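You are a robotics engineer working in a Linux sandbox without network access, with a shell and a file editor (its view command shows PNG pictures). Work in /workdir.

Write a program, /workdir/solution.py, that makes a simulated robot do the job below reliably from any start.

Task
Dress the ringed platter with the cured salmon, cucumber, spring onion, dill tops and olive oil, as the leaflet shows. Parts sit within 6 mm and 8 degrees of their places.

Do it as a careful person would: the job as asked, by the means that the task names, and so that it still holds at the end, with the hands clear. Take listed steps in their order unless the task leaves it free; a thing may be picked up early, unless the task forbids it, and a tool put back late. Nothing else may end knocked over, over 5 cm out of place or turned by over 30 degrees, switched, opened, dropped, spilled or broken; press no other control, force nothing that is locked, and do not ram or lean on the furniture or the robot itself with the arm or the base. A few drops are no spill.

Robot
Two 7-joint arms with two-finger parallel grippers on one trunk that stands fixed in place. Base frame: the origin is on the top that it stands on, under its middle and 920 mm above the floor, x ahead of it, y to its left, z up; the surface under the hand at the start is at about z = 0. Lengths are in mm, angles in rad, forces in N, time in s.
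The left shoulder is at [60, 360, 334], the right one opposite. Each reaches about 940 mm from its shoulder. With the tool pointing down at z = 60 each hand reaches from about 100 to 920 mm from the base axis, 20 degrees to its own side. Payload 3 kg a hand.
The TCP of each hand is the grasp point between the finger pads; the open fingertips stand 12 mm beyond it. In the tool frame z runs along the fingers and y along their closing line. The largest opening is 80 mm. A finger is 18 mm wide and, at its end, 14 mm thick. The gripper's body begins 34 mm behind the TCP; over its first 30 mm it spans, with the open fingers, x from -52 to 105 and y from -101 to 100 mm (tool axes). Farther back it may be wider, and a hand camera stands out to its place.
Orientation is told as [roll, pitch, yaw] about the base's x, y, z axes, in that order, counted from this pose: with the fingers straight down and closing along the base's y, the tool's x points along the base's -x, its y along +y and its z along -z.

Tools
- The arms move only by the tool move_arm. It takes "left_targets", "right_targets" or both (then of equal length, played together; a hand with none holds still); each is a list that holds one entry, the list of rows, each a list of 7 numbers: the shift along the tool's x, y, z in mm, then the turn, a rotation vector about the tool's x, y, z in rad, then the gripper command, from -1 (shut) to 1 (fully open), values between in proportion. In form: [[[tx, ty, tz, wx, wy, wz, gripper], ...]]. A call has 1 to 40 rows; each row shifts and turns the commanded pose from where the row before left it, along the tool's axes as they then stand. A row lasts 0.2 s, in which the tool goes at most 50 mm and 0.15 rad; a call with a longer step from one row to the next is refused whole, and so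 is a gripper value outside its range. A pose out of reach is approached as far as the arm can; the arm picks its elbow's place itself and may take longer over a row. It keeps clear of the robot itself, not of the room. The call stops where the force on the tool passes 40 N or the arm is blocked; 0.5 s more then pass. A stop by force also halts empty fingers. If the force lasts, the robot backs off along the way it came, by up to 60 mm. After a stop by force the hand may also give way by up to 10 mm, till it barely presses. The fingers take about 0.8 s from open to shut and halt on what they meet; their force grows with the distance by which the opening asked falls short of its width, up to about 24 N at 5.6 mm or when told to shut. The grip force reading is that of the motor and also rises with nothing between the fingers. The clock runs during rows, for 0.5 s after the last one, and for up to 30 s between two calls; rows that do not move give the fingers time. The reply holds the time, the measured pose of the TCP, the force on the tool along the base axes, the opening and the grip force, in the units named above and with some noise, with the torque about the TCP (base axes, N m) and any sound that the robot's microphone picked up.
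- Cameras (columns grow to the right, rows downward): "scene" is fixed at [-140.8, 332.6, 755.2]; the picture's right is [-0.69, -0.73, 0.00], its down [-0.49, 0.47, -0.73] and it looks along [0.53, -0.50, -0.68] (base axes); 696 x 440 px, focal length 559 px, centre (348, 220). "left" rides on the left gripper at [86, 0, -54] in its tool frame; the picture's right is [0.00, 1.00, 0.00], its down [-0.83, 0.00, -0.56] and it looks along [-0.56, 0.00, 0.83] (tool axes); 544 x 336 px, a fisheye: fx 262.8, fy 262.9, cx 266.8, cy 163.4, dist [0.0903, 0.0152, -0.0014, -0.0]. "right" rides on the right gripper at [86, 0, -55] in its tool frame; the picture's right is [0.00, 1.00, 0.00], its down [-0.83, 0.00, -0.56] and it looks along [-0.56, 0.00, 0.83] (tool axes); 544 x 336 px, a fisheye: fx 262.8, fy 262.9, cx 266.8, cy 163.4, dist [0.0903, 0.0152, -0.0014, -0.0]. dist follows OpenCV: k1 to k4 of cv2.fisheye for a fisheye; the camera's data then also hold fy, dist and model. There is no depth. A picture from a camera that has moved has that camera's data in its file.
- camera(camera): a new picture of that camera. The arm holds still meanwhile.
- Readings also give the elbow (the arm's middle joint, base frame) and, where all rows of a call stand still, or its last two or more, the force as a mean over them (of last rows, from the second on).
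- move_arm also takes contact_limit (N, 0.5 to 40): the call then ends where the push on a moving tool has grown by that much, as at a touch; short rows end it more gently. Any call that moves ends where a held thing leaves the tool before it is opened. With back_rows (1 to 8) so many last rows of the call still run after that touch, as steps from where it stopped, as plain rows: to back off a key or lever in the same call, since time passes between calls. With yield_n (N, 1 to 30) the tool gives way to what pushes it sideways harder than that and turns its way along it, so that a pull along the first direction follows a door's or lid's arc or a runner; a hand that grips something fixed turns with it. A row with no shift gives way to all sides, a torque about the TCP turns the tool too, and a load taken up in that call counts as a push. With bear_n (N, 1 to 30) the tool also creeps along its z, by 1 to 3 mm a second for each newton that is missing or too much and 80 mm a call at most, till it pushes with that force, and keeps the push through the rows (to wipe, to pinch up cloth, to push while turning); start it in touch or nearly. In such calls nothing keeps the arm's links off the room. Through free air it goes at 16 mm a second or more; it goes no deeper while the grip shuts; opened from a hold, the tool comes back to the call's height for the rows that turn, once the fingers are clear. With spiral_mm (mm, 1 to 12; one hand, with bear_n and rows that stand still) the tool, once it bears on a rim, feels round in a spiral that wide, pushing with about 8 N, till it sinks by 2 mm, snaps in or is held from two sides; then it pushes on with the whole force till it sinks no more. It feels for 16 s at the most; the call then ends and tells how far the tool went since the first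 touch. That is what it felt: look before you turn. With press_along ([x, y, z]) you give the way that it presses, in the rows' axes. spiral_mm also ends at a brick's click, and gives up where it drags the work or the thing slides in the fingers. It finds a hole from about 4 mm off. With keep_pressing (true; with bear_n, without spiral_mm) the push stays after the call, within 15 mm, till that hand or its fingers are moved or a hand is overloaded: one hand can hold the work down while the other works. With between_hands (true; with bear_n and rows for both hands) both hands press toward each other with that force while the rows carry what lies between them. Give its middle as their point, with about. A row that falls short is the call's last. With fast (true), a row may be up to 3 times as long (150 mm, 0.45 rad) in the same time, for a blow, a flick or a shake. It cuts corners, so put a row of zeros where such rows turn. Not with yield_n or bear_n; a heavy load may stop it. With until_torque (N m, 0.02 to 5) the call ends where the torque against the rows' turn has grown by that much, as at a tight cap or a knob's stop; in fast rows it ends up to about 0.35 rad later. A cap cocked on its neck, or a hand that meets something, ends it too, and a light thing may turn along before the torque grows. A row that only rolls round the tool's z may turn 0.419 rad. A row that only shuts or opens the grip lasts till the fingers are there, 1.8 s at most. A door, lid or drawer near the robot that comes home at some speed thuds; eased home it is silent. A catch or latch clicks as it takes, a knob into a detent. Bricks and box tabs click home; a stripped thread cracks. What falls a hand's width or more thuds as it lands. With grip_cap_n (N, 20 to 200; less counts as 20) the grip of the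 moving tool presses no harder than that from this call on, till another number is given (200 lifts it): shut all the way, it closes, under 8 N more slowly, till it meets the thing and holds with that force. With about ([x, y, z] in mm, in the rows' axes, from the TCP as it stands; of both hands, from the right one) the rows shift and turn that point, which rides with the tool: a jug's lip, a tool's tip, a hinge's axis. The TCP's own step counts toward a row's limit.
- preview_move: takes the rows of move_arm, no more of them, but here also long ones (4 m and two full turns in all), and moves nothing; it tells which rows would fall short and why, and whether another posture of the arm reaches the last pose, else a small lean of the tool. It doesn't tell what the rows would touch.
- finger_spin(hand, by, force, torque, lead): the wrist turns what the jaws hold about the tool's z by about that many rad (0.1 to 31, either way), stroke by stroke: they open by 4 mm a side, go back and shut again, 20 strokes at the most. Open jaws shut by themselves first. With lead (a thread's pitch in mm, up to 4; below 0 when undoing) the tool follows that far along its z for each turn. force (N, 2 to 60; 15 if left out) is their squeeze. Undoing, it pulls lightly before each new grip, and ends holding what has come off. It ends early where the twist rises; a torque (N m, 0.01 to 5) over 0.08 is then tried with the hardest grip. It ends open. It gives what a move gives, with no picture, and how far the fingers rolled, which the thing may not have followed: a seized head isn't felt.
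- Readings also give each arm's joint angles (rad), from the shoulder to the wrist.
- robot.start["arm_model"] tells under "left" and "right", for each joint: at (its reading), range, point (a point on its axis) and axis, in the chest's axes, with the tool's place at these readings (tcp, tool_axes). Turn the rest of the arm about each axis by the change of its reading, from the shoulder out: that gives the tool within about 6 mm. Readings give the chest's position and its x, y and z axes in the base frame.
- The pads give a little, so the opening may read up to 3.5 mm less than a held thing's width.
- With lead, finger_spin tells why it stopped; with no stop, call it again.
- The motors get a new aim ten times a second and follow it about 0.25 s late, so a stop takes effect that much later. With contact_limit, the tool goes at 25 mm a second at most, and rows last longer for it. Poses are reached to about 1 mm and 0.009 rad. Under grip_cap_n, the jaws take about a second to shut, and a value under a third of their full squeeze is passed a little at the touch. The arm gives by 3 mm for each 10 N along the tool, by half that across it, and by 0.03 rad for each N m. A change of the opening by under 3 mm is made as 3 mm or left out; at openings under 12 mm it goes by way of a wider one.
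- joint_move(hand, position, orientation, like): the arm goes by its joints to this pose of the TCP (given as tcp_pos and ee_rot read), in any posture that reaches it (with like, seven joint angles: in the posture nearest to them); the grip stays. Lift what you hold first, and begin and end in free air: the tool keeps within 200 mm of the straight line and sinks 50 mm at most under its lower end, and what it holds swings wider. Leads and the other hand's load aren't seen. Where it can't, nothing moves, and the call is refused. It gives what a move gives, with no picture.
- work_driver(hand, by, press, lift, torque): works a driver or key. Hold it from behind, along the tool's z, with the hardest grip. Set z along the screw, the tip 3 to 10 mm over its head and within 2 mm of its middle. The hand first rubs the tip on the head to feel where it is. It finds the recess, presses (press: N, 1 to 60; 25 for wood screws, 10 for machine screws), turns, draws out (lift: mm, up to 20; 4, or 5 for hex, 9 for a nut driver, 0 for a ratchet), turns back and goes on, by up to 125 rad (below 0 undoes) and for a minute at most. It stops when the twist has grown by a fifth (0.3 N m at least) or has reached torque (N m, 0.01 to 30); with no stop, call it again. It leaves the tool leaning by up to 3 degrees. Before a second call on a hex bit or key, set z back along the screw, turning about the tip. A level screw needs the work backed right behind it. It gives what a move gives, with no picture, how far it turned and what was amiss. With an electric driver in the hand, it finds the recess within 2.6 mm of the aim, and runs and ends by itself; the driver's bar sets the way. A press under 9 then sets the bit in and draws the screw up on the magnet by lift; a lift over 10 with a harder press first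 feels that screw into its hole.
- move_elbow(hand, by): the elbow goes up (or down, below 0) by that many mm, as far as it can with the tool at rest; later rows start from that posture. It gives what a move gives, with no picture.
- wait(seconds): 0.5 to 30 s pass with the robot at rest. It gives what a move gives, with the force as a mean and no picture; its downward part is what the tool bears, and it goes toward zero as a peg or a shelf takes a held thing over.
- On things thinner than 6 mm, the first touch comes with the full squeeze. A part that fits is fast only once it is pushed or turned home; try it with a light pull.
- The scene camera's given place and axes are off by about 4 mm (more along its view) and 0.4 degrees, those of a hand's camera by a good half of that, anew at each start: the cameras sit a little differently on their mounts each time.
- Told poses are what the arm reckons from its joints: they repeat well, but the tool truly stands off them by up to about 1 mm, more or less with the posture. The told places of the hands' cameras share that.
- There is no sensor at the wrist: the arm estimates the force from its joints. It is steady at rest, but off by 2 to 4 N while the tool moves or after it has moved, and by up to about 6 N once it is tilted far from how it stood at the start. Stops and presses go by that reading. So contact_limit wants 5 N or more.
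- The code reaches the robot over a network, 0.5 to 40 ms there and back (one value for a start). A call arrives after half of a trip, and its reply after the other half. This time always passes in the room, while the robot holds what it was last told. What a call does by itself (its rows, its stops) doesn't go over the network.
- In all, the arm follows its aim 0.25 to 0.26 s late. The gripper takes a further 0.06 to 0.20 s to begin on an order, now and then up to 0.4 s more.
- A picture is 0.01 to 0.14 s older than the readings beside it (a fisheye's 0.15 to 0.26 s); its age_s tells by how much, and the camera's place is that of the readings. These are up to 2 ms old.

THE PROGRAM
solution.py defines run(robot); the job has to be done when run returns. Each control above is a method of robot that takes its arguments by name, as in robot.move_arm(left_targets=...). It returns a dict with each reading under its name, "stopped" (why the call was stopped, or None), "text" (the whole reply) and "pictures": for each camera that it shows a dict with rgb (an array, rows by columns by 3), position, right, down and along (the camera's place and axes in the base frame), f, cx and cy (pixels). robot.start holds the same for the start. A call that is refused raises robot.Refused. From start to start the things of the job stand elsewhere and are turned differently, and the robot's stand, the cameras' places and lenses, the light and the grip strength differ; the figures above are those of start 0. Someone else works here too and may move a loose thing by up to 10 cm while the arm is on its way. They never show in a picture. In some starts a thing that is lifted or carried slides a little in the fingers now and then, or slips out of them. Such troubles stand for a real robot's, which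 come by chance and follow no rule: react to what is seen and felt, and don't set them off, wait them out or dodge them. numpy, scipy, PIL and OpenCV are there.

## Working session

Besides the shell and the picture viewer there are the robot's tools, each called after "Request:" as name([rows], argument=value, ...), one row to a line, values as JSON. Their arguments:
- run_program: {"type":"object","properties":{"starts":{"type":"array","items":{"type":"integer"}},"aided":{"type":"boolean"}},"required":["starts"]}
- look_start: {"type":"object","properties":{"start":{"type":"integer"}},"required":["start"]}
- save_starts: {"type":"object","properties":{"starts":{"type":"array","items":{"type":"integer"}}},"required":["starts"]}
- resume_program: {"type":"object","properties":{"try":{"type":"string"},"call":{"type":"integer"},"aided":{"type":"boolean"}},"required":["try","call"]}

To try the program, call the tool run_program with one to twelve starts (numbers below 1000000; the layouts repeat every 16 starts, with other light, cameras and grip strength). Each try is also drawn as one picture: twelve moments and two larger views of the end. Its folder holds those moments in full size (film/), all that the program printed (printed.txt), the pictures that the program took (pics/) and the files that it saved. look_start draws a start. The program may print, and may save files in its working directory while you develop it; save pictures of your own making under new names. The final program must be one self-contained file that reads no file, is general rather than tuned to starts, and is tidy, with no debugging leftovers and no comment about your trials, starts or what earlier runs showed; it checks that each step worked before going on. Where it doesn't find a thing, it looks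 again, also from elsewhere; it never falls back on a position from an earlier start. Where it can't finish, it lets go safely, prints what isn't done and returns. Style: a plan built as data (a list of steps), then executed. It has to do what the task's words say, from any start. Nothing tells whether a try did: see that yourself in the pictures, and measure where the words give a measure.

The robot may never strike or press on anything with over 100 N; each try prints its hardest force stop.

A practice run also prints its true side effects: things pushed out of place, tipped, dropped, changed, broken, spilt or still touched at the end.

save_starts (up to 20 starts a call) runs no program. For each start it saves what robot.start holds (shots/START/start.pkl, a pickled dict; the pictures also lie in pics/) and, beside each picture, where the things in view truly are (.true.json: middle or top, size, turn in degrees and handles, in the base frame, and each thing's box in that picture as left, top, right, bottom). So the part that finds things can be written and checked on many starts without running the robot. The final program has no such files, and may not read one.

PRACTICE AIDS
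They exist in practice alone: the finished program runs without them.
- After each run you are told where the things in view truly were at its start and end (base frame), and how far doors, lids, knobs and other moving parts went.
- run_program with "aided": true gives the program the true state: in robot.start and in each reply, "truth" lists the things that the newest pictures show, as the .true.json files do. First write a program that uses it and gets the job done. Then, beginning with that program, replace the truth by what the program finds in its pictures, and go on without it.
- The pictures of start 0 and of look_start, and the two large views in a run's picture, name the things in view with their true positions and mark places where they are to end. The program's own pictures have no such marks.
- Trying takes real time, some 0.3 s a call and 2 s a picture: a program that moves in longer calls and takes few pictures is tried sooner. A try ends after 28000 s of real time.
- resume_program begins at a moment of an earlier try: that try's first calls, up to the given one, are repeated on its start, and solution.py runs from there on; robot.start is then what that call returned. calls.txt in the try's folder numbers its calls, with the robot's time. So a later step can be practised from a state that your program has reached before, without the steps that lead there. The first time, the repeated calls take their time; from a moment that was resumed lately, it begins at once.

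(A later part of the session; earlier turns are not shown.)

```bash
cd /workdir/dev; cat src/85_cook.py
```

```text
# ---------------------------------------------------------------- dressing the platter

# A part of this kind goes on that ring (None: the middle one), into that part, at that height.
Step = namedtuple("Step", "kind ring into level")
CUP_RINGS, CURL_RINGS = (0, 2, 4), (1, 3, 5)
CUP_FLOOR = PLATTER_FLOOR + 9.0
PLAN = [
    Step(OIL, None, None, PLATTER_FLOOR),
    *(Step(CUP, ring, None, PLATTER_FLOOR) for ring in CUP_RINGS),
    *(Step(CURL, ring, None, PLATTER_FLOOR) for ring in CURL_RINGS),
    *(Step(SALMON, ring, CUP, CUP_FLOOR) for ring in CUP_RINGS),
    *(Step(ONION, ring, CURL, PLATTER_FLOOR) for ring in CURL_RINGS),
    *(Step(DILL, ring, SALMON, CUP_FLOOR) for ring in CUP_RINGS),
]
ATTEMPTS, RAISINGS = 9, 3
HOVER = 7.0   # how far above its receiver a part waits to be lined up
PLACE_TOLERANCE, TILT_TOLERANCE = 5.5, 7 * DEG  # those asked for, less the error of measuring
# A dill top that is let go in the middle of its hole falls askew, so its stem is laid along the
# hole's wall on its bushy side. Roll and cup are set off the other way to make up for that.
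DILL_OFFSET = 4.0
SET_OFF = {CUP: 1.2, SALMON: 4.0}
LOW_HOVER = 2.0     # how far above the floor a roll or a dill top is moved aside
SHOWING_SPOTS = [(150, 0, 150), (150, 60, 160), (100, 30, 200), (60, 90, 200)]  # from the platter
SAFE_GRIP = 1.2     # the least grip force with which a dill top is carried over the platter
GENTLE_STEP = 3.05  # the least step by which the fingers open


def describe(step):
    ring = "the middle ring" if step.ring is None else f"ring {step.ring + 1}"
    return f"the {step.kind.name} on {ring}"


class Cook:
    """Carries out the steps of a plan."""

    def __init__(self, robot, plan):
        self.scene = Scene()
        self.arms = right, left = [Arm(robot, side, self.scene) for side in ("right", "left")]
        right.other, left.other = left, right
        self.lookout = Lookout(self.arms, self.scene)
        self.attempts = dict.fromkeys(plan, 0)

    def carry_out(self):
        self.lookout.survey()
        while due := self.due_steps():
            self.attempt(due[0])
            if not self.due_steps():
                self.lookout.look_over_platter()

    def due_steps(self):
        return [step for step, attempts in self.attempts.items()
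                if attempts < ATTEMPTS and not self.is_done(step)
                and (step.into is None or self.receiver(step))]

    def is_done(self, step):
        return any(part.step == step for part in self.scene.parts)

    def receiver(self, step):
        return next((part for part in self.scene.parts
                     if part.step and part.step[:2] == (step.into, step.ring)), None)

    def place(self, step):
        """Where the leaflet wants the foot of the step's part."""
        offset = 0 if step.ring is None else RING_CIRCLE * heading(step.ring * np.pi / 3)
        return carried(self.scene.platter, (offset + step.level * UP)[None])[0]

    def aim(self, step):
        return self.place(step) + SET_OFF.get(step.kind, 0) * self.scene.platter[:3, 0]

    def seat(self, step):
        """Where the foot has to go to enter its receiver."""
        receiver = self.receiver(step)
        if receiver is None:
            return Seat(self.aim(step), RING_TOP - step.level)
        top = receiver.at(receiver.kind.height)
        foot = np.r_[top[:2], step.level]
        belly = unit(self.place(step) - foot - self.scene.platter[:3, 0])
        return Seat(foot, top[2] - step.level, belly if step.kind is DILL else None)

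    def fulfils(self, part, step):
        off = part.middle - self.place(step) - part.kind.height / 2 * UP
        return norm(off[:2]) < PLACE_TOLERANCE and off[2] < 3 and part.tilt < TILT_TOLERANCE

    def occupant(self, step):
        """The loose part that stands in the step's place, freshly measured, or None."""
        for part in self.scene.loose_parts(step.kind):
            if (norm(part.foot - self.place(step)) < 15
                    and measure_seated(part, self.lookout.views_round(part.middle), self.scene)):
                return part
        return None

    def can_seat(self, arm, step):
        return (arm.load.kind is step.kind
                and find_delivery(arm, arm.q, arm.load, arm.opening, self.seat(step)) is not None)

    def attempt(self, step):
        self.attempts[step] += 1
        if any(arm.load and not self.can_seat(arm, step) for arm in self.arms):
            self.empty_hands()
        try:
            holder = next((arm for arm in self.arms if arm.load), None) or self.fetch(step)
            if holder:
                self.deliver(holder, step)
        except Setback as setback:
            print(f"{describe(step)}: {setback}")
            self.notice_losses(step)
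            if self.attempts[step] % 3 == 0:
                self.empty_hands()

    def fetch(self, step):
        """Get a part for the step into a hand that can seat it, and return that arm.

        Returns None if a part turns out to sit in the step's place already.
        """
        if step.kind is DILL:
            self.lookout.measure_from_above(self.receiver(step))
        seat = self.seat(step)
        near = seat.foot
        for _ in range(4):
            part = self.occupant(step) or self.lookout.find(step.kind, near)
            if self.fulfils(part, step):
                part.step = step
                return None
            part.failures += 1
            grasp = self.choose_grasp(part, seat)
            self.take(part, grasp)
            if grasp.goal is seat:
                return grasp.arm
            near = self.put_down(grasp.arm, grasp.goal).middle
        raise Setback("it does not come to lie handy")

    def choose_grasp(self, part, seat):
        """The best grasp; with narrower margins only for a part that has had its other chances."""
        for cramped in (False, True)[:1 + (part.failures > 2)]:
            self.scene.cramped = cramped
            if grasp := plan_grasp(self.arms, part, seat):
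                return grasp
        raise Setback(f"no hand can take the {part.kind.name} where it is")

    def grip(self, part, grasp):
        """Close the fingers on the part. Returns the free tool pose from which they came."""
        arm, scene, name = grasp.arm, self.scene, part.kind.name
        arm.take_the_floor()
        arm.travel(grasp.approach.posture)
        view, top = arm.look(), arm.tool
        seen, agreement = fit(part, [view], scene, LEVEL, [part])
        shift = (seen.middle - part.middle) * (agreement > FAIR_AGREEMENT)
        if part.kind.slender:  # one view tells its place only across the line of sight
            across = unit(np.cross(part.axis, view.eye - part.middle) * [1, 1, 0])
            shift = across * (shift @ across)
        if is_gone(part, [view], scene) or norm(shift) > 5:
            raise Setback(f"the {name} is not where it was")
        target = shifted(grasp.approach.tool, shift)
        try:
            arm.set_gap(grasp.holds.opening)
            arm.move(shifted(target, unit(grasp.approach.way) * (part.kind.radius + 15)))
            if arm.move(target) > 2:
                raise Setback(f"the fingers met something on their way to the {name}")
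            arm.squeeze(grasp.holds)
        except Setback:
            arm.move(top)
            raise
        part.foot = part.foot + shift
        return top

    def take(self, part, grasp):
        arm = grasp.arm
        arm.shunned.append(grasp.approach.tool)  # unless it works out
        top = self.grip(part, grasp)
        arm.load, arm.opening = centred(part.moved(inverse(arm.tool))), grasp.holds.opening
        self.scene.parts.remove(part)
        arm.move(top)
        arm.check_grip()
        arm.shunned.pop()

    def bring(self, arm, goal):
        """Carry the load to the free point above the goal."""
        delivery = find_delivery(arm, arm.q, arm.load, arm.opening, goal)
        if delivery is None:
            raise Setback(f"the {arm.side} hand cannot set its part down as it holds it")
        arm.take_the_floor()
        arm.travel(delivery.posture)
        arm.check_grip()
        return delivery

    def release(self, arm, way, gently):
        while gently and arm.asked_gap < arm.opening - 2 * GENTLE_STEP:
            arm.set_gap(arm.asked_gap + GENTLE_STEP)
            arm.rest()
        arm.set_gap(arm.opening)
        arm.move(shifted(arm.tool, way))
        arm.set_gap(80)

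    def let_go(self, arm, way):
        """Open the fingers, draw back, and enter the part in the scene."""
        part, arm.load = arm.load.moved(arm.tool), None
        self.scene.parts.append(part)
        self.release(arm, way, gently=part.kind is DILL)
        return part

    def put_down(self, arm, goal):
        delivery = self.bring(arm, goal)
        arm.move(delivery.tool)
        return self.let_go(arm, delivery.way)

    def deliver(self, arm, step):
        """Seat the load, with the other hand's camera helping, and check the result."""
        seat, watchers = self.seat(step), []
        if step.kind is DILL:
            if not self.show_load(arm) or arm.grip_force < SAFE_GRIP and self.attempts[step] < 3:
                self.empty_hands()
                raise Setback("it did not sit well in the fingers")
            arm.load.belly = belly_in_hand(arm.load, arm.gap)
        delivery = self.bring(arm, seat)
        try:
            if step.kind is DILL:
                self.plant(arm, step, delivery.tool)
            else:
                watchers = self.post_watcher(arm, delivery, seat.foot + (seat.depth + 10) * UP)
                self.insert(arm, step, delivery.tool, watchers)
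        except Setback:
            if not arm.has_grip():
                arm.set_gap(arm.opening)
            arm.move(shifted(delivery.tool, delivery.way))
            raise
        if not self.verify(self.let_go(arm, delivery.way), step, watchers):
            raise Setback("it does not sit in its place")

    def show_load(self, arm):
        """Hold the load up beyond the platter, and measure it with both cameras at right angles."""
        spots = self.scene.platter[:3, 3] + SHOWING_SPOTS
        own_side = np.sign(arm.chain.shoulder[1])
        tools = np.concatenate([Seat(spot, 0).tools(arm, arm.load)[0] for spot in spots])
        costs = 12 * angle_between(tools[:, :3, 0] * [1, 1, 0], heading(own_side * 40 * DEG)) ** 2
        arm.take_the_floor()
        arm.travel_to_any(tools, costs + np.linspace(0, 6, len(tools)))
        arm.check_grip()
        across = arm.tool[:3, 1] * -np.sign(own_side * arm.tool[1, 1])
        arm.other.go_to_see(arm.load.moved(arm.tool).at(20), 190, 88 * DEG, (), [across])
        return self.measure_load(arm, [arm.look(), arm.other.look()])

    def post_watcher(self, arm, delivery, point):
        """Aim the other hand's camera at the point, from its own side. Returns who can see it."""
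        watcher, watchers = arm.other, [arm]
        side = unit((watcher.chain.shoulder - point) * [1, 1, 0])
        across = arm.tool[:3, 1] * np.sign(arm.tool[:3, 1] @ side)
        near_by = (watcher.tool[:3, 3] - point) * [1, 1, 0]
        arm.claimed = arm.chain.follow(arm.q[None], -delivery.way, 2)[0][0]
        for distance, slant, toward in ((240, 60, side + 0.7 * across), (280, 45, side),
                                        (380, 50, near_by)):
            with suppress(Setback):
                watcher.go_to_see(point, distance, slant * DEG, (), [toward])
                watchers.append(watcher)
                break
        arm.claimed = []
        return watchers

    def insert(self, arm, step, planned, watchers):
        """Line the load up just above its receiver, and lower it in."""
        height = (self.seat(step).depth + HOVER) * UP
        for _ in range(4):
            arm.check_grip()
            views = self.lookout.platter_views(watchers)
            self.measure_load(arm, views)
            target = self.line_up(arm, step, planned, views)
            correction = norm((shifted(target, height) - arm.tool)[:3, 3])
            arm.move(shifted(target, height))
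            if correction < 2.5:
                break
        if step.kind is ONION:
            foot = arm.load.foot
            arm.move(shifted(target, height - 2 * HOVER * UP))
            self.measure_load(arm, self.lookout.platter_views(watchers))
            if norm(arm.load.foot - foot) > 5:
                raise Setback("it has missed the hole")
        if step.kind is SALMON:
            self.lower(arm, shifted(target, LOW_HOVER * UP))
            target = shifted(target, self.aim(step) - self.seat(step).foot)
            arm.move(shifted(target, LOW_HOVER * UP))
        self.lower(arm, target)

    def plant(self, arm, step, planned):
        """Lower a dill top into its roll by stages, as long as it stays put in the fingers."""
        seat = self.seat(step)
        for height in (2 * HOVER, HOVER / 2):
            target = self.line_up(arm, step, planned, [arm.look()])
            arm.move(shifted(target, (seat.depth + height) * UP))
        for height in (seat.depth - HOVER, LOW_HOVER):
            arm.check_unshifted()
            self.lower(arm, shifted(target, height * UP))
        self.stand_against_wall(arm, target, seat.foot, bushy_side(arm.load.moved(target)))
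        arm.check_grip()

    def lower(self, arm, target):
        short = arm.move(target)
        arm.check_grip()
        if short > 2.5:
            raise Setback(f"it stopped {short:.0f} mm above its seat")

    def stand_against_wall(self, arm, centred_tool, foot, side):
        """Slide a dill top's foot to the wall of its hole, plant it, and let the head follow."""
        foot_first = pose(foot + DILL_OFFSET * side, turn(unit(np.cross(side, UP)), DEG))
        target = foot_first @ pose(-foot) @ centred_tool
        for shift in (LOW_HOVER * UP, -1.5 * UP, side - 1.5 * UP):
            arm.move(shifted(target, shift))

    def line_up(self, arm, step, planned, views):
        """The tool pose near `planned` that seats the load, if the views show its receiver."""
        receiver = self.receiver(step)
        with_load = replace(self.scene, parts=self.scene.parts + [arm.load.moved(arm.tool)])
        if receiver and is_gone(receiver, views, with_load):
            receiver.step = None
            raise Setback(f"the {receiver.kind.name} is not where it was")
        rotation = swing(planned[:3, :3] @ arm.load.axis, UP) @ planned[:3, :3]
        foot = self.seat(step).foot + 0.7 * UP
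        target = pose(foot - rotation @ arm.load.foot, rotation)
        change = inverse(planned) @ target
        if (norm(change[:3, 3]) > 15 or norm(rotation_vector(change[:3, :3])) > 14 * DEG
                or not arm.fits_at(target)):
            raise Setback("it has shifted in the fingers")
        return target

    def measure_load(self, arm, views):
        """Bring up to date how the part sits in the fingers, and tell whether it was seen there.

        It may have slid, swung between the pads, or slewed toward one of them.
        """
        tool, guess = arm.tool, arm.load.moved(arm.tool)
        precise = guess.kind.slender and len(views) > 1
        held, agreement = found = fit(guess, views, self.scene, HELD if precise else SLID)
        if agreement < 0.3 or not precise and norm(held.middle - guess.middle) < 2.5:
            held = guess
        if agreement < (0.6 if precise else 0.3):
            closing = np.eye(3)[1]
            slews = np.array([-25, 0, 25] if guess.kind is DILL else [0]) * DEG
            turns = (turn(closing, np.arange(-60, 61, 15) * DEG)[:, None]
                     @ turn(unit(np.cross(closing, arm.load.axis)), slews)).reshape(-1, 3, 3)
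            frames, doubt, needed = tool @ pose(rotation=turns), ROUGH, 0.6
            if guess.kind is OIL:  # it hangs level, and can only have slid down
                frames, doubt, needed = [shifted(tool, -12 * UP)], SLID, 0.35
            fits = [fit(arm.load.moved(frame), views, self.scene, doubt) for frame in frames]
            counts = [agreeing_edges(part, share, views, self.scene) * (share > needed)
                      for part, share in fits]
            if max(counts) > agreeing_edges(*found, views, self.scene) + 35:
                held, agreement = fits[np.argmax(counts)]
        arm.load = held.moved(inverse(tool))
        return agreement > 0.45

    def verify(self, part, step, watchers=()):
        """Count the step as done if the part is seen to sit in its place, at once or close by."""
        def sits(views):
            return measure_seated(part, views, self.scene) and self.fulfils(part, step)

        if step.kind is DILL:
            self.straighten(part, step)
        elif (watchers and sits(self.lookout.platter_views(watchers))
              or sits(close_views := self.lookout.views_round(part.middle))):
            part.step = step
        elif step.into:
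            measure_seated(self.receiver(step), close_views, self.scene)
        return self.is_done(step)

    def straighten(self, dill, step):
        """Count the step as done if the dill top stands in its roll, and raise it if it leans."""
        roll = self.receiver(step)
        for raisings in range(RAISINGS + 1):
            if raisings:
                with suppress(Setback):
                    self.stand_up(dill, roll)
            views = self.lookout.views_of_planted(roll)
            measure_seated(roll, views, self.scene)
            dill.step = step if measure_planted(dill, roll, views) else None
            if dill.step is None or dill.tilt < TILT_TOLERANCE:
                return
        print(f"May still lean: {describe(step)}")

    def stand_up(self, dill, roll):
        """Take a leaning dill top by its head and plant it anew, without drawing it out."""
        arm, approach, holds, _, _ = plan_regrip(self.arms, dill)
        arm.take_the_floor()
        arm.travel(approach.posture)
        tool, arm.opening = approach.tool, holds.opening
        raising = pose(roll.foot, swing(dill.axis, UP)) @ pose(-dill.foot)
        arm.set_gap(holds.opening)
        with suppress(Setback):
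            if arm.move(tool) < 2:
                arm.squeeze(holds)
                self.stand_against_wall(arm, raising @ tool, roll.foot, bushy_side(dill))
        self.release(arm, approach.way, gently=True)

    def notice_losses(self, step):
        """Look for any part that has left the fingers, and for the platter if it has moved."""
        if self.lookout.platter_lost:
            self.lookout.find_platter_again()
        for arm in self.arms:
            if arm.load and not arm.has_grip():
                fallen, arm.load = arm.load.moved(arm.tool), None
                arm.set_gap(80)
                with suppress(Setback):
                    if not self.has_fallen_into_place(fallen, step):
                        self.lookout.search_round(fallen.middle)

    def has_fallen_into_place(self, fallen, step):
        part = replace(fallen, foot=self.seat(step).foot, axis=UP)
        self.scene.parts.append(part)
        with suppress(Setback):
            self.verify(part, step)
        if part.step is None:
            self.scene.parts.remove(part)
        return self.is_done(step)

    def empty_hands(self):
        """Set down what the hands hold: on a free spot, or else right where they are."""
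        for arm in self.arms:
            for standing in (True, False):
                if arm.load and not (standing and arm.load.kind.slender):
                    with suppress(Setback):
                        self.put_down(arm, Stopover(free_spots(arm, arm.load), standing))
            if arm.load:
                way = arm.headroom() * UP
                arm.move(shifted(arm.tool, -way))
                self.let_go(arm, way)

    def step_back(self):
        self.empty_hands()
        for arm in self.arms:
            with suppress(Setback):
                arm.take_the_floor()


def run(robot):
    cook = Cook(robot, PLAN)
    try:
        cook.carry_out()
    except Setback as setback:
        print(f"Stopping: {setback}")
    cook.step_back()
    for step in PLAN:
        if not cook.is_done(step):
            print(f"Not done: {describe(step)}")
```

```bash
cd /workdir/dev; cat src/30_scene.py src/70_grasp.py
```

```text
# ---------------------------------------------------------------- the things on the counter

# The opening at which the pads touch a part, by how much they close further to hold it, from which
# force on it is held well, by how much a looser grip is tightened, and which force would harm it.
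Pinch = namedtuple("Pinch", "width bite least step most", defaults=[1.0, np.inf])


@dataclass(frozen=True)
class Kind:
    """A kind of part. All are round; heights run along the axis from the lower end."""
    name: str
    colour: str
    bulk: tuple       # cylinders (from, to, radius) that enclose it
    outline: tuple    # circles (height, radius) that span what the cameras measure
    handle: tuple     # the heights between which the pads may hold it
    pinch: Pinch
    rim: tuple = ()   # height, radius and width of a bright band on its top
    crown: tuple = ()  # circles that span its leaves

    @property
    def height(self):
        return self.bulk[-1][1]

    @property
    def radius(self):
        return self.bulk[-1][2]

    @property
    def slender(self):
        return len(self.bulk) > 1


OIL = Kind("olive oil dish", "yellow", ((0, 27, 24.5),), ((17, 21.0), (27, 21.8)),
           (10, 27), Pinch(48.0, 3.0, 2.0), rim=(27, 23.2, 2.0))
CUP = Kind("cucumber cup", "green", ((0, 26, 23),), ((0, 22.8), (25.7, 22.8)),
           (8, 26), Pinch(46.0, 3.0, 2.0), rim=(25.7, 20.0, 6.0))
CURL = Kind("cucumber curl", "green", ((0, 27, 22.5),), ((0, 21.5), (25, 21.5)),
            (8, 25), Pinch(44.5, 3.8, 2.0))
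SALMON = Kind("salmon roll", "red", ((0, 30, 14),), ((0, 13.2), (27, 13.4)),
              (3, 28), Pinch(28.0, 0.3, 1.5, 0.35, 6.0))
ONION = Kind("spring onion brush", "green", ((0, 48, 6.5), (48, 64, 9)), ((0, 5.6), (41, 5.4)),
             (38, 58), Pinch(12.8, 2.3, 2.0), crown=((41, 5.4), (60, 8)))
DILL = Kind("dill top", "green", ((0, 40, 2.5), (40, 52, 9), (52, 72, 15)), ((0, 2.0), (38, 2.0)),
            (52, 66), Pinch(32.8, 1.0, 3.0, 0.4, 12.0), crown=((38, 2), (58, 13), (67, 10)))


@dataclass(eq=False)
class Part:
    kind: Kind
    foot: np.ndarray
    axis: np.ndarray
    belly: np.ndarray = field(default_factory=lambda: np.zeros(3))  # the way to its heavy side
    step: tuple = None       # the step of the plan that it fulfils where it is
    inspected: bool = False  # it has been looked at from close by
    failures: int = 0        # how often it could not be taken

    def at(self, height):
        return self.foot + self.axis * height

    @property
    def middle(self):
        return self.at(self.kind.height / 2)

    @property
    def tilt(self):
        return angle_between(self.axis, UP)

    @property
    def frame(self):
        return pose(self.foot, swing(UP, self.axis))

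    def moved(self, frame):
        return Part(self.kind, carried(frame, self.foot[None])[0], frame[:3, :3] @ self.axis,
                    frame[:3, :3] @ self.belly)

    def balls(self):
        return beads([(self.at(a + min(r, b - a) / 2), self.at(b - min(r, b - a) / 2), r)
                      for a, b, r in self.kind.bulk])

    def distance(self, points):
        height = (points - self.foot) @ self.axis
        across = norm(points - self.foot - height[..., None] * self.axis)
        return np.min([prism_distance(across - r, np.abs(height - (a + b) / 2) - (b - a) / 2)
                       for a, b, r in self.kind.bulk], 0)


PLATTER_RADIUS, PLATTER_RIM, PLATTER_FLOOR = 115.3, 14.0, 9.0
RING_CIRCLE, RING_RADIUS, RING_TOP = 68.0, 29.0, 12.0
BOARD_TOP, PLATE_TOP = 8.0, 28.0
RACK_SIZE, RACK_FLOOR = np.array([200.0, 44.0, 22.0]), 5.0
RACK_HOLES = np.arange(-80, 81, 32)
LEAFLET_SIZE, LEAFLET_MARGIN = np.array([135.0, 420.0, 265.0]), 6.0
WORK_WIDTH = 400.0
MAP_CORNER, MAP_CELL, MAP_SHAPE = np.array([60.0, -780.0]), 3.0, (250, 440)


def map_points(height):
    cells = MAP_CORNER + MAP_CELL * np.stack(np.indices(MAP_SHAPE), -1)
    return np.dstack([cells, np.full(MAP_SHAPE, float(height))])


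def map_lookup(grid, points):
    index = np.moveaxis((points[..., :2] - MAP_CORNER) / MAP_CELL, -1, 0)
    return ndimage.map_coordinates(grid, index, order=1, mode="nearest")


@dataclass
class Scene:
    """What is known of the counter."""
    platter: np.ndarray = None   # frame under its middle, x toward the ring nearest the leaflet
    platter_radius: float = PLATTER_RADIUS
    leaflet: np.ndarray = None   # frame at the middle of its lower edge, x toward its back
    rack: np.ndarray = None      # frame under its middle, x along it
    boards: np.ndarray = field(  # map of the signed distance from the cutting boards
        default_factory=lambda: np.full(MAP_SHAPE, 200.0))
    bare: np.ndarray = None      # map of how far the bare counter extends round each cell
    unknown: float = 270.0       # the height up to which things may stand that are not mapped yet
    cramped: bool = False        # the usual margins leave no way to take a part
    columns: list = field(default_factory=list)
    plates: list = field(default_factory=list)
    parts: list = field(default_factory=list)

    def loose_parts(self, kind=None):
        return [part for part in self.parts if part.step is None and kind in (None, part.kind)]

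    def discs(self):
        return [(self.platter[:2, 3], PLATTER_RADIUS, PLATTER_RIM)] + self.plates

    def in_work_area(self, points, margin=0):
        return np.abs(points[..., 1] - self.platter[1, 3] - 40) < WORK_WIDTH - margin

    def support(self, points):
        """The height of the surface under each point."""
        height = np.where(map_lookup(self.boards, points) < 0, BOARD_TOP, 0.0)
        on_platter = norm(points[..., :2] - self.platter[:2, 3]) < PLATTER_RADIUS
        return np.where(on_platter, PLATTER_FLOOR, height)

    def leaflet_distance(self, points):
        x, y, z = np.moveaxis(carried(inverse(self.leaflet), points), -1, 0)
        depth, width, height = LEAFLET_SIZE
        off_face = (z * depth - x * height) / np.hypot(depth, height)
        return prism_distance(np.abs(y) - width / 2, np.maximum(off_face, z - height))

    def leaflet_outline(self):
        corners = LEAFLET_SIZE * np.array([(0, -0.5, 0), (0, 0.5, 0), (1, 0.5, 1), (1, -0.5, 1)])
        sides = np.linspace(corners, np.roll(corners, -1, 0), 20, axis=1)
        return carried(self.leaflet, sides.reshape(-1, 3))

    def rack_distance(self, points):
        if self.rack is None:
            return np.full(points.shape[:-1], np.inf)
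        across = rectangle_distance(carried(inverse(self.rack), points), RACK_SIZE)
        return prism_distance(across, points[..., 2] - RACK_SIZE[2])

    def column_distance(self, points):
        """Distance of each point from the columns that carry the robot's shoulders."""
        across = np.min([norm(points[..., :2] - column) for column in self.columns], 0)
        z = points[..., 2]
        return prism_distance(across - np.interp(z, (90, 150), (72, 58)), z - 390)

    def may_hold_part(self, points):
        return self.in_work_area(points) & (self.leaflet_distance(points) > 8)

    def has_room_for(self, part):
        """Whether the part can be where it seems to be: in no other, and above the counter."""
        upper = part.at(0.75 * part.kind.height)[None]
        lowest = min(part.at(height)[2] - radius * np.sin(part.tilt)
                     for height, radius in ((0, 0), *part.kind.outline))
        return (min(lowest, upper[0, 2]) > -7
                and all(other.distance(upper)[0] > 0 for other in self.parts if other is not part))

    def hides(self, points, eye, but=()):
        """Whether a part, the rack or the platter's rings stand between each point and the eye."""
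        steps = np.array([0, 2, 5, 9, 14, 20, 27, 35, 44, 54, 65, 77])
        line = points[:, None] + unit(eye - points)[:, None] * steps[:, None]
        hidden = (self.support(points) == PLATTER_FLOOR) & (points[:, 2] < RING_TOP + 1)
        for part in self.parts:
            if part not in but and (norm(points - part.middle) < 120).any():
                hidden |= (part.distance(line) < 1.5).any(1)
        return hidden | (self.rack_distance(line) < 1).any(1)

    def green_behind(self, points, eye, but=()):
        """Whether the eye sees each point against a green part."""
        line = points[:, None] + unit(points - eye)[:, None] * np.arange(4, 200, 5)[:, None]
        backed = np.zeros(len(points), bool)
        for part in set(self.parts) - set(but):
            if part.kind.colour == "green" and (norm(points - part.middle) < 220).any():
                backed |= (part.distance(line) < 1).any(1)
        return backed

    def distance(self, points, but=()):
        """Signed distance of each point from everything known, except the parts in `but`."""
        z = points[..., 2]
        if self.leaflet is None:
            return z - self.unknown
        unseen = prism_distance(WORK_WIDTH + 150 - np.abs(points[..., 1] - self.platter[1, 3]),
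                                z - 290)
        leaflet_margin, part_margin = (0, -2) if self.cramped else (LEAFLET_MARGIN, 0)
        result = np.minimum(self.leaflet_distance(points) - leaflet_margin, unseen)
        low = points[z < 190]
        height = low[:, 2]
        gaps = [height - self.unknown,
                prism_distance(map_lookup(self.boards, low), height - BOARD_TOP)]
        gaps += [prism_distance(norm(low[:, :2] - middle) - radius, height - top)
                 for middle, radius, top in self.discs()]
        gaps = np.min(gaps + [self.rack_distance(low)], 0)
        for part in self.parts:
            if part not in but:
                x, y, _ = part.middle
                near = np.flatnonzero((np.abs(low[:, 0] - x) < 130) & (np.abs(low[:, 1] - y) < 130))
                gaps[near] = np.minimum(gaps[near], part.distance(low[near]) - part_margin)
        result[z < 190] = np.minimum(result[z < 190], gaps)
        return result
# ---------------------------------------------------------------- choosing a grasp

FINGER_MARGIN, HAND_MARGIN = 1.0, 4.0

# A tool pose, the posture at the free point above it, and the way from that pose to that point.
Approach = namedtuple("Approach", "tool posture way cost")
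# Tool poses in a part's frame with their costs, how to close on it, and the opening that passes it.
Holds = namedtuple("Holds", "frames costs pinch opening")
# How a hand takes a part, and for which goal.
Grasp = namedtuple("Grasp", "arm approach holds goal cost")


def side_holds(kind, span, pinch, spare, pitches, offsets):
    """Holds that close across a part's axis, between the two heights of `span`."""
    low, high = span
    pitch, height, offset = (grid.ravel() for grid in np.meshgrid(
        np.array(pitches) * DEG, np.arange(high + 6, low + 4, -2.7), offsets))
    frames = pose(np.c_[offset, 0 * offset, height], attitude(0, pitch))
    x, _, z = np.moveaxis(carried(inverse(frames), UP * np.arange(low, high + 1)[:, None]), -1, 0)
    contact = ((np.abs(x) < 8) & (z > -7.5) & (z < 10)).sum(-1)
    costs = 3 * ramp(contact, 15, 0) + np.abs(offset) / 5
    if kind.slender:
        costs += np.abs(height - (low + high) / 2) / 6
    hand = beads(HAND_CAPSULES)
    room = Part(kind, np.zeros(3), UP).distance(carried(frames, hand[:, :3])) - hand[:, 3]
    keep = (contact >= 6) & (room.min(-1) > 5)
    return Holds(frames[keep], costs[keep], pinch, pinch.width + spare)


def seating_holds(kind):
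    """Holds that leave a part's lower end free and in sight."""
    if kind.slender:
        return side_holds(kind, kind.handle, kind.pinch, 14.0, range(-54, 19, 6), range(-4, 5, 2))
    return side_holds(kind, kind.handle, kind.pinch, 10.0, range(-60, 61, 6), range(-8, 9, 4))


def handle_holds(kind):
    return side_holds(kind, kind.handle, kind.pinch, 10.0, range(-90, 91, 6), range(-8, 9, 4))


def head_holds(part):
    """Holds that close level on the bushy head of a lying part, also askew to its stem."""
    kind = part.kind
    middle = pose(np.mean(kind.handle) * UP - UP)
    options = [(side * part.tilt, skew * DEG, lean * DEG, short) for side in (-1, 1)
               for skew in np.r_[-54:-19:8, 0, 22:55:8] for lean in range(-48, 49, 8)
               for short in (0, 2, 4, 6)]
    frames = [middle @ pose(rotation=attitude(0, pitch) @ DOWNWARD @ attitude(skew, lean))
              @ pose(-short * UP) for pitch, skew, lean, short in options]
    costs = [2 * skew ** 2 + 3 * skew ** 8 + (short / 4) ** 2 for _, skew, _, short in options]
    pinch = kind.pinch._replace(width=kind.pinch.width + 2)
    return Holds(np.array(frames), np.array(costs), pinch, pinch.width + 5)


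def stem_holds(span):
    """Holds on the bare stem of a dill top."""
    return side_holds(DILL, span, Pinch(4.0, 0.6, 1.2, 0.2, 12.0), 7.0,
                      np.r_[-114:-41:12, 42:115:12], np.r_[-9.5:-3:1.5, 0, 3.5:10:1.5])


def end_holds(kind):
    """Holds that close on the two ends of a round part."""
    axes = np.array([[0, 1, 0], [0, 0, 1], [1, 0, 0.0]]).T
    shifts = np.array([(-short, aside, kind.height / 2 - 0.5)
                       for short in range(0, 13, 3) for aside in range(-9, 10, 3)])
    frames = np.concatenate([pose(shifts, axes), pose(shifts, axes @ turn(UP, np.pi))])
    pinch = kind.pinch._replace(width=kind.height + 1)
    return Holds(frames, 2 + norm(frames[:, :2, 3]) / 7, pinch, kind.height + 10.0)


def centred(load):
    """A part in the tool frame, as the closing fingers have pushed it between them."""
    height = np.clip((4 * UP - load.foot) @ load.axis, 0, load.kind.height)
    if abs(load.axis[1]) > 0.9:
        height = load.kind.height / 2
    return replace(load, foot=load.foot - load.at(height) * [0, 1, 0])


def clearance_costs(arm, tools, opening, but):
    """A cost for the narrowness round each tool pose; infinite where the hand does not fit."""
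    costs = np.full(len(tools), np.inf)
    lowest = carried(tools, finger_points(opening))[..., 2].min(-1)
    fits = np.flatnonzero(lowest > FINGER_MARGIN)
    fits = fits[arm.column_gap(tools[fits]) > BODY_MARGIN - 3]
    if len(fits):
        fingers, body = arm.hand_gaps(tools[fits], opening, but)
        costs[fits] = np.where((fingers > FINGER_MARGIN) & (body > HAND_MARGIN),
                               1.2 * ramp(fingers, 4, 1) + 0.8 * ramp(body, 16, 4), np.inf)
    return costs


def find_approach(arm, tools, costs, opening, load_of, but, start=None):
    """The cheapest of the tool poses that the arm can reach in a straight move, or None.

    If the arm is to bring the load along, `start` is the posture that it comes from.
    """
    for q, index in arm.ranked_postures(tools, costs, EASY_POSTURE if start is None else start):
        free = (arm.body_gap(q, arm.other.parked) > BODY_MARGIN) & (arm.link_gap(q) > 8)
        if start is not None:
            room = spill_room(arm.chain.tool_pose(np.linspace(start, q, 5)), load_of(tools[0]))
            free &= room.min(0) > np.minimum(room[0], 0) - 1
        for posture, k in list(zip(q[free], index[free]))[::4]:
            tool, load = tools[k], load_of(tools[k])
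            rise = unit(UP - tool[2, 1] * tool[:3, 1])
            overhung = arm.scene.distance(tool[None, :3, 3] + 25 * UP, but)[0] < 5
            for way in [rise] + [-tool[:3, 2]] * int(overhung or arm.column_gap(tool) < 80):
                lengths = np.arange(55, 140, 10)
                room = arm.travel_room(shifted(tool, way * lengths[:, None]), load, but)
                way = way * lengths[np.argmax(room > 0)]
                (track,), (good,) = arm.chain.follow(posture[None], way, 5)
                passing = shifted(tool, way * np.array([0.1, 0.25, 0.5, 0.75])[:, None])
                if (good and room.max() > 0
                        and arm.body_gap(track, arm.other.parked).min() > BODY_MARGIN
                        and np.isfinite(clearance_costs(arm, passing, opening, but)).all()):
                    strain = 3 * max(0.35 - arm.chain.leeway(track).min(), 0)
                    return Approach(tool, track[-1], way, costs[k] + strain)
    return None


@dataclass
class Seat:
    """A goal: the part stands upright with its foot at a point, so deep in what receives it."""
    foot: np.ndarray
    depth: float
    facing: np.ndarray = None  # where its belly should be
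    cost = 0.0

    def tools(self, arm, load, count=36):
        """Tool poses that bring the load there, and the cost of each.

        Those are cheap in which the two hands' cameras can look at it across each other.
        """
        upright = swing(DOWNWARD @ load.axis, UP) @ DOWNWARD
        rotations = turn(UP, np.arange(count) * 2 * np.pi / count) @ upright
        tools = pose(self.foot - rotations @ load.foot, rotations)
        watched_from = unit((arm.other.chain.shoulder - self.foot) * [1, 1, 0])
        crossing = np.abs(rotations[:, :, 1] @ watched_from)
        in_the_way = ramp(-rotations[:, :, 2] @ watched_from, 0.1, 0.6)
        costs = lean_costs(tools) + 1.5 * ramp(crossing, 0.85, 0.3) + 3 * in_the_way
        if self.facing is not None:
            costs += 8 * ramp(rotations @ load.belly @ self.facing, 0.75, -1)
        return tools, costs


@dataclass
class Stopover:
    """A goal: the part stands or lies on a free spot, from where it is easier to take."""
    spots: np.ndarray
    standing: bool
    cost = 5.0

    def tools(self, arm, load, count=12):
        kind = load.kind
        leans = np.arange(-42, 43, 3) * DEG
        tilts = angle_between(attitude(0, leans) @ load.axis, UP)
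        resting = 0 if self.standing else (78 if kind is DILL else 90) * DEG
        fall = np.abs(tilts - resting)
        costs = np.where(fall < 22 * DEG, (fall / (12 * DEG)) ** 2 + (leans / 0.7) ** 2, np.inf)
        best = np.argsort(costs)[:4]
        rotations = attitude(np.arange(count)[:, None] * 2 * np.pi / count, leans[best])
        corners = np.vstack([circle(radius, height, 16)
                             for height, radius in kind.outline + kind.crown])
        corners = carried(pose(rotation=rotations) @ load.frame, corners)
        under = (rotations @ load.middle) * [1, 1, 0] + (corners[..., 2:].min(-2) - 0.7) * UP
        spots = self.spots[:count // 4]
        tools = pose(spots[:, None, None] - under, rotations)
        behind = carried(tools, load.at(180)[None])[..., 0, :] * [1, 1, 0] + 150 * UP
        room = np.minimum(arm.scene.leaflet_distance(behind), (behind - arm.chain.shoulder)[..., 0])
        costs = costs[best] + 0.3 * np.arange(len(spots))[:, None, None] + 3 * ramp(room, 170, 80)
        return tools.reshape(-1, 4, 4), costs.ravel()


def free_spots(arm, part):
    """Level spots with room all round that are handy for the arm, the best first."""
    scene = arm.scene
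    cells = map_points(0)[::3, ::3].reshape(-1, 3)
    cells[:, 2] = scene.support(cells)
    level = np.maximum(-map_lookup(scene.boards, cells), map_lookup(scene.bare, cells) - 10)
    room = [scene.rack_distance(cells), scene.leaflet_distance(cells)]
    room += [norm(cells[:, :2] - middle) - radius + 15 for middle, radius, _ in scene.discs()]
    room += [other.distance(cells + 15 * UP) for other in scene.parts if other is not part]
    room = np.min(room, 0)
    reach = norm((cells - arm.chain.shoulder)[:, :2])
    need = part.kind.height / 2 + 12
    score = np.minimum(room, 100) + np.minimum(level, need + 15) - np.abs(reach - 430) / 6
    score[(level < need) | (room < need + 12) | (reach < 270)] = -np.inf
    score[(cells[:, 0] < arm.chain.shoulder[0] + 130) | ~scene.in_work_area(cells, 90)] = -np.inf
    spots = []
    while len(spots) < 3 and np.isfinite(score.max()):
        spots.append(cells[score.argmax()])
        score[norm(cells - spots[-1]) < 70] = -np.inf
    return np.reshape(spots, (-1, 3))


def find_delivery(arm, posture, load, opening, goal, but=()):
    """How the arm brings a load from that posture to the goal, or None."""
    tools, costs = goal.tools(arm, load)
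    drops = np.repeat([0.5, 2.5, 4.5, 7], len(tools))
    tools = shifted(np.tile(tools, (4, 1, 1)), drops[:, None] * UP)
    costs = np.tile(costs, 4) + drops + clearance_costs(arm, tools, opening, but)
    return find_approach(arm, tools, costs, opening, lambda tool: load, but, posture)


def lean_costs(tools):
    return (angle_between(tools[..., :3, 2], -UP) / (45 * DEG)) ** 2


def find_grasp(arm, part, holds, goal):
    """How the arm takes the part so that it can bring it to the goal, or None."""
    level = unit(np.cross(UP, part.axis + [1e-6, 0, 0]))
    frame = pose(part.foot, np.c_[np.cross(level, part.axis), level, part.axis])
    spins = np.r_[-60:61:5, 120:241:5] if part.tilt > 60 * DEG else np.arange(0, 360, 15)
    tools = frame @ pose(rotation=turn(UP, spins * DEG)) @ holds.frames[:, None]
    costs = holds.costs[:, None] + lean_costs(tools) + 4 * np.abs(tools[..., 2, 1])
    if part.kind is DILL and part.tilt < 60 * DEG:
        costs += 2 * (tools[..., :3, 1] @ part.belly) ** 2
    costs[angle_between(tools[..., :3, 2], -UP) > 66 * DEG] = np.inf
    for tool in arm.shunned:
        if norm(tool[:3, 3] - part.middle) < part.kind.height:
            costs += 3 * ramp(np.abs(tools[..., :3, :3] - tool[:3, :3]).max((-1, -2)), 0.5, 0.1)

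    def load_of(tool):
        return part.moved(inverse(tool))

    totals, opening = np.full(costs.shape, np.inf), holds.opening
    waiting = [k for k in np.argsort(costs.min(1)) if np.isfinite(costs[k].min())]
    for _ in range(8):
        while waiting and costs[waiting[0]].min() < totals.min() + 1:
            k = waiting.pop(0)
            tried = np.isfinite(costs[k])
            taking = clearance_costs(arm, tools[k, tried], opening, [part])
            if np.isfinite(taking).any():
                ends, end_costs = goal.tools(arm, load_of(tools[k, 0]), 12)
                giving = end_costs + clearance_costs(arm, ends, opening, [part])
                totals[k, tried] = costs[k, tried] + taking + giving.min(initial=np.inf)
        approach = find_approach(arm, tools.reshape(-1, 4, 4), totals.ravel(), opening, load_of,
                                 [part])
        if approach is None:
            totals[:] = np.inf
        elif find_delivery(arm, approach.posture, load_of(approach.tool), opening, goal, [part]):
            return Grasp(arm, approach, holds, goal, approach.cost + goal.cost)
        else:
            axes = inverse(tools[:, 0])[:, :3, :3] @ part.axis
            totals[angle_between(axes, load_of(approach.tool).axis) < 8 * DEG] = np.inf
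    return None


def plan_grasp(arms, part, seat):
    """How best to take the part, if at all: straight to its seat, or by way of a free spot."""
    kind, best = part.kind, None
    any_side = handle_holds(kind)
    options = [(seating_holds(kind), None)]
    if kind is DILL:
        options += [(holds, False)
                    for holds in (head_holds(part), stem_holds((16, 38)), stem_holds((0, 20)))]
    elif kind is ONION:
        options += [(any_side, False), (end_holds(kind), False)]
    else:
        options += [(any_side, True)]
        options += [(any_side, False), (end_holds(kind), False)] * int(part.tilt > 45 * DEG)
    for holds, standing in options:
        for arm in arms:
            if best is None or best.cost > (3 if standing is None else Stopover.cost + 1):
                goal = seat if standing is None else Stopover(free_spots(arm, part), standing)
                grasp = find_grasp(arm, part, holds, goal)
                if grasp and (best is None or grasp.cost + 0.5 < best.cost):
                    best = grasp
        if best and best.goal is not seat or best and standing:
            break
    return best


def plan_regrip(arms, dill):
    """How to hold a planted dill top by its head, across its belly, with room to raise it."""
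    holds, grasps = seating_holds(DILL), []
    spins = turn(UP, np.arctan2(dill.belly[1], dill.belly[0]) + np.array([0, np.pi]))
    frames = (pose(rotation=spins) @ holds.frames[:, None]).reshape(-1, 4, 4)
    tools, raised = dill.frame @ frames, pose(dill.foot) @ frames
    for arm in arms:
        costs = np.repeat(holds.costs, 2) + lean_costs(tools)
        costs += sum(clearance_costs(arm, at, holds.opening, [dill]) for at in (tools, raised))
        if approach := find_approach(arm, tools, costs, holds.opening, lambda tool: None, [dill]):
            grasps.append(Grasp(arm, approach, holds, None, approach.cost))
    if not grasps:
        raise Setback("no hand gets at the dill top")
    return min(grasps, key=lambda grasp: grasp.cost)
```

```bash
cd /workdir/dev; cat k.sh; ls ../runs/069_start260 | head; grep -n "^==\|^--\|ring" ../runs/069_start260/printed.txt | head -40; head -c 1500 ../runs/069_start260/dev.txt
```

```text
#!/bin/bash
# k.sh run kindword [exclude]: the log of the steps with that word
awk -v w="$2" '/ == /{on=index($0,w)} on' /workdir/runs/$1/dev.txt | grep -v -E "setback in|fit take|changed by as|the force on the tool changed|sweep|move short \[[- ]*[01]\.[0-9 ][- ]*[01]\.[0-9 ][- ]*[01]\.[0-9 ]?\]|${3:-zzzz}" | sed -E 's/ +/ /g; s/^ ?[0-9]+ //; s/\[ /[/g; s/fit measure_load moved/ML/; s/fit measure_seated moved/MS/; s/\] \[[-0-9. ]*\]$/]/; s/(T[0-9]+) \[.*/\1/; s/PRINT the [a-z ]* on /P /; s/ n 1[0-9]$//' | python3 -c "
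import sys,re
last=''
for l in sys.stdin:
    l=l.rstrip();m=re.search(r'squeeze ask (\S+) gap (\S+) F (\S+)',l)
    if m: print(' '+'/'.join(m.groups()),end='');continue
    if ' ML ' in l and l.split()[:2]==last.split()[:2]: continue
    print('\n'+l[:120],end='');last=l
print()"
calls.txt
dev.txt
film
film.png
log.pkl
log_070.pkl
log_140.pkl
log_210.pkl
log_280.pkl
log_350.pkl
1:the cucumber cup on ring 1: the right arm stopped (right hand): the held thing left the tool; the commanded pose is now the measured one
2:the cucumber cup on ring 1: it has slipped out of the fingers
3:the cucumber cup on ring 5: no cucumber cup is to be seen
    97 v22 sweep 17 [' cup [211.2 161.2  21. ] t0', ' cup [211.5  96.5  21. ] t0', ' cup [182.8   4.7  21. ] t0', 'curl [379.9  68.6  13.5] t0', 'curl [311.8  51.5  19.2] t21', 'curl [ 188.5 -138.5   13.5] t0', 'roll [ 183.9 -401.7   15. ] t0', 'roll [ 271.3 -438.3   15. ] t0', 'roll [ 173.  -256.4   15. ] t0', 'roll [ 188.3 -401.1   56.6] t15', 'dish [ 461.3 -320.9   13.5] t0', 'rush [495.7  12.2  37. ] t0', 'rush [496.1  77.2  37. ] t0', 'rush [495.2 140.7  37. ] t0', ' top [443.4 193.9  10.4] t78', ' top [518.5 -57.2  10.2] t77', ' top [630.7 136.7  10. ] t78']
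    97 v22 == the olive oil dish on the middle ring
   132 v25 inspect dish [ 461.3 -321.9   13.5] t0  n 17
   132 v25 plan right Seat cost 0.1 lean 0 axis 0 h 22 off 0 w 48.0
   135 v26  fit grip moved [ 0.2  0.4 -0. ] 0 deg a0.77 dish [ 461.4 -321.5   13.5] t0 
   142 v26 squeeze ask 45.0 gap 48.3 F 19.3
   155 v28  fit measure_load moved [ 1.7  1.4 -0.6] 0 deg a0.44 dish [ 352.6 -117.9   77.3] t0 
   161 v30  fit measure_load moved [ 1.6  1.3 -0.4] 0 deg a0.52 dish [ 352.1 -117.5   33.1] t0 
   170 v32  fit measure_seated moved [ 0.8  1.5 -0. ] 0 deg a0.51 dish [ 351.6 -117.5   23.3] t0 
   170 v32 == the cucumber cup on ring 1
   189 v35 inspect  cup [183.    4.4  21. ] t0  n 17
   189 v35 plan right Seat cost 0.2 lean -0 axis -0 h 21 off 0 w 46.0
   195 v36  fit grip moved [-0.2 -0.3  0. ] 0 deg a0.86  cup [182.8   4.1  21. ] t0 
   202 v36 squeeze ask 43.0 gap 44.2 F 4.7
   205 v36 move short [-0.2  1.   0.3] 
```

```bash
cd /workdir/dev; sed -n 10,75p ../runs/069_start260/dev.txt | cut -c1-330; ls ../runs/069_start260/film
```

```text
   170 v32 == the cucumber cup on ring 1
   189 v35 inspect  cup [183.    4.4  21. ] t0  n 17
   189 v35 plan right Seat cost 0.2 lean -0 axis -0 h 21 off 0 w 46.0
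   195 v36  fit grip moved [-0.2 -0.3  0. ] 0 deg a0.86  cup [182.8   4.1  21. ] t0 
   202 v36 squeeze ask 43.0 gap 44.2 F 4.7
   205 v36 move short [-0.2  1.   0.3] F 4.9
   206 v36   STOP joint_move ght hand): the held thing left the tool; the commanded pose is n
   208 v37 GONE  cup [304.1 -31.7  76.6] t0 has_grip
   208 v37   setback in travel the right arm stopped (right hand): the held thing left the tool; the commanded pose is now the measured one
   208 v37   setback in deliver the right arm stopped (right hand): the held thing left the tool; the commanded pose is now the measured one
   208 v37 PRINT the cucumber cup on ring 1: the right arm stopped (right hand): the held thing left the tool; the commanded pose is now the measured one
   211 v38 GONE  cup [304.1 -31.7  76.6] t0 has_grip
   224 v41  fit measure_seated moved [ 2.1  3.9 -0. ] 0 deg a0.05  cup [ 422.1 -115.1   22. ] t0 
   237 v45 search [304.1 -31.7  76.6] 17  cup [277.1 -16.6  22.1] t31
   237 v45 == the cucumber cup on ring 1
   249 v48 inspect  cup [277.  -16.7  22. ] t31  n 17
   249 v48 plan right Seat cost 0.6 lean 7 axis -24 h 24 off 0 w 46.0
   254 v49  fit grip moved [ 0.1  0.3 -0. ] 0 deg a0.90  cup [277.  -16.4  22. ] t31 
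   260 v49 squeeze ask 43.0 gap 44.5 F 6.2
   264 v49   STOP move_arm row 12 (right hand): the held thing left the tool; the commanded
   266 v50 GONE  cup [277.4 -16.   77.5] t31 has_grip
   266 v50   setback in take it has slipped out of the fingers
   266 v50 PRINT the cucumber cup on ring 1: it has slipped out of the fingers
   268 v51 GONE  cup [277.4 -16.   77.6] t31 has_grip
   282 v54  fit measure_seated moved [ 1.3  2.7 -0. ] 0 deg a0.03  cup [ 421.3 -116.3   22. ] t0 
   295 v58 search [277.4 -16.   77.6] 16 dish [ 351.6 -117.5   23.3] t0
   295 v58 == the cucumber cup on ring 1
   319 v61 inspect  cup [211.9  95.8  21. ] t0  n 16
   319 v61 plan right Seat cost 0.0 lean 0 axis 0 h 21 off 0 w 46.0
   334 v62  fit grip moved [-0.1  1.   0. ] 0 deg a0.72  cup [211.8  96.8  21. ] t0 
   339 v62 move short [-0.3  0.2  0.7] F 0.2
   340 v62 squeeze ask 43.0 gap 44.8 F 9.8
   352 v64  fit measure_load moved [0.3 0.5 0.7] 0 deg a0.71  cup [ 419.9 -118.5   78.2] t0 
   355 v64 move short [-0.1  1.   0.6] F 10.1
   357 v66  fit measure_load moved [0.4 0.1 0.7] 0 deg a0.90  cup [ 420.1 -118.1   33.8] t0 
   359 v66 move short [-0.3 -0.4 -0.7] F 10.0
   368 v68  fit measure_seated moved [-0.3  0.5 -0. ] 0 deg a0.66  cup [ 419.4 -119.    22.9] t0 
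   368 v68 == the cucumber cup on ring 3
   380 v71 inspect  cup [211.8 160.1  21. ] t0  n 16
   380 v71 plan right Seat cost 0.2 lean 0 axis 0 h 21 off 0 w 46.0
   392 v72  fit grip moved [-0.1  0.9  0. ] 0 deg a0.86  cup [211.7 161.   21. ] t0 
   399 v72 squeeze ask 43.0 gap 44.2 F 5.6
   412 v74  fit measure_load moved [-0.5 -1.   0.5] 0 deg a0.85  cup [317.2 -60.9  78.1] t0 
   416 v76  fit measure_load moved [-0.8 -0.8  0.4] 0 deg a0.81  cup [317.2 -60.8  32.6] t0 
   427 v78  fit measure_seated moved [-1.  -1.4 -0. ] 0 deg a0.67  cup [317.2 -61.5  23.1] t0 
   427 v78 == the cucumber cup on ring 5
   467 v88 GONE roll [ 188.3 -401.1   56.6] t15 review
   467 v88 sweep 16 ['curl [379.9  68.6  13.5] t0', 'curl [311.8  51.5  19.2] t21', 'curl [ 188.5 -138.5   13.5] t0', 'roll [ 183.9 -401.7   15. ] t0', 'roll [ 271.3 -438.3   15. ] t0', 'roll [ 173.  -256.4   15. ] t0', 'rush [495.7  12.2  37. ] t0', 'rush [496.1  77.2  37. ] t0', 'rush [495.2 140.7  37. ] t0', ' top [443.4 193.
   486 v91 inspect curl [379.8  68.7  13.5] t0  n 16
   497 v94 inspect curl [311.7  51.2  19.6] t20  n 16
   511 v97 inspect curl [ 188.6 -138.6   13.5] t0  n 16
   525 v100 inspect curl [243.9 -18.   25.7] t87  n 16
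   540 v104 search [ 350.8 -119.     0. ] 16 curl [243.9 -18.   25.7] t87
   540 v104 PRINT the cucumber cup on ring 5: no cucumber cup is to be seen
   540 v104 == the cucumber cup on ring 5
   581 v114 sweep 16 ['roll [ 183.9 -401.7   15. ] t0', 'roll [ 271.3 -438.3   15. ] t0', 'roll [ 173.  -256.4   15. ] t0', 'rush [495.7  12.2  37. ] t0', 'rush [496.1  77.2  37. ] t0', 'rush [495.2 140.7  37. ] t0', ' top [443.4 193.9  10.4] t78', ' top [518.5 -57.2  10.2] t77', ' top [630.7 136.7  10. ] t78', 'curl [379.8  68.
   600 v117 inspect curl [379.8  68.4  13.5] t0  n 16
   611 v120 inspect curl [311.5  51.2  19.7] t21  n 16
   625 v123 inspect curl [ 188.5 -138.6   13.5] t0  n 16
   640 v126 inspect curl [244.2 -17.8  25.6] t86  n 16
   654 v130 search [ 350.8 -119.     0. ] 16 curl [244.2 -17.8  25.6] t86
   654 v130 PRINT the cucumber cup on ring 5: no cucumber cup is to be seen
   654 v130 == the cucumber cup on ring 5
   692 v140 sweep 16 ['roll [ 183.9 -401.7   15. ] t0', 'roll [ 271.3 -438.3   15. ] t0', 'roll [ 173.  -256.4   15. ] t0', 'rush [495.7  12.2  37. ] t0', 'rush [496.1  77.2  37. ] t0', 'rush [495.2 140.7  37. ] t0', ' top [443.4 193.9  10.4] t78', ' top [518.5 -57.2  10.2] t77', ' top [630.7 136.7  10. ] t78', 'curl [379.8  68.
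   712 v143 inspect curl [379.7  68.5  13.5] t0  n 16
   723 v146 inspect curl [311.7  51.3  19.4] t20  n 16
00_0s.png
01_46s.png
02_145s.png
03_229s.png
04_361s.png
05_556s.png
06_858s.png
07_1055s.png
08_1304s.png
09_1608s.png
10_2200s.png
11_2492s.png
```

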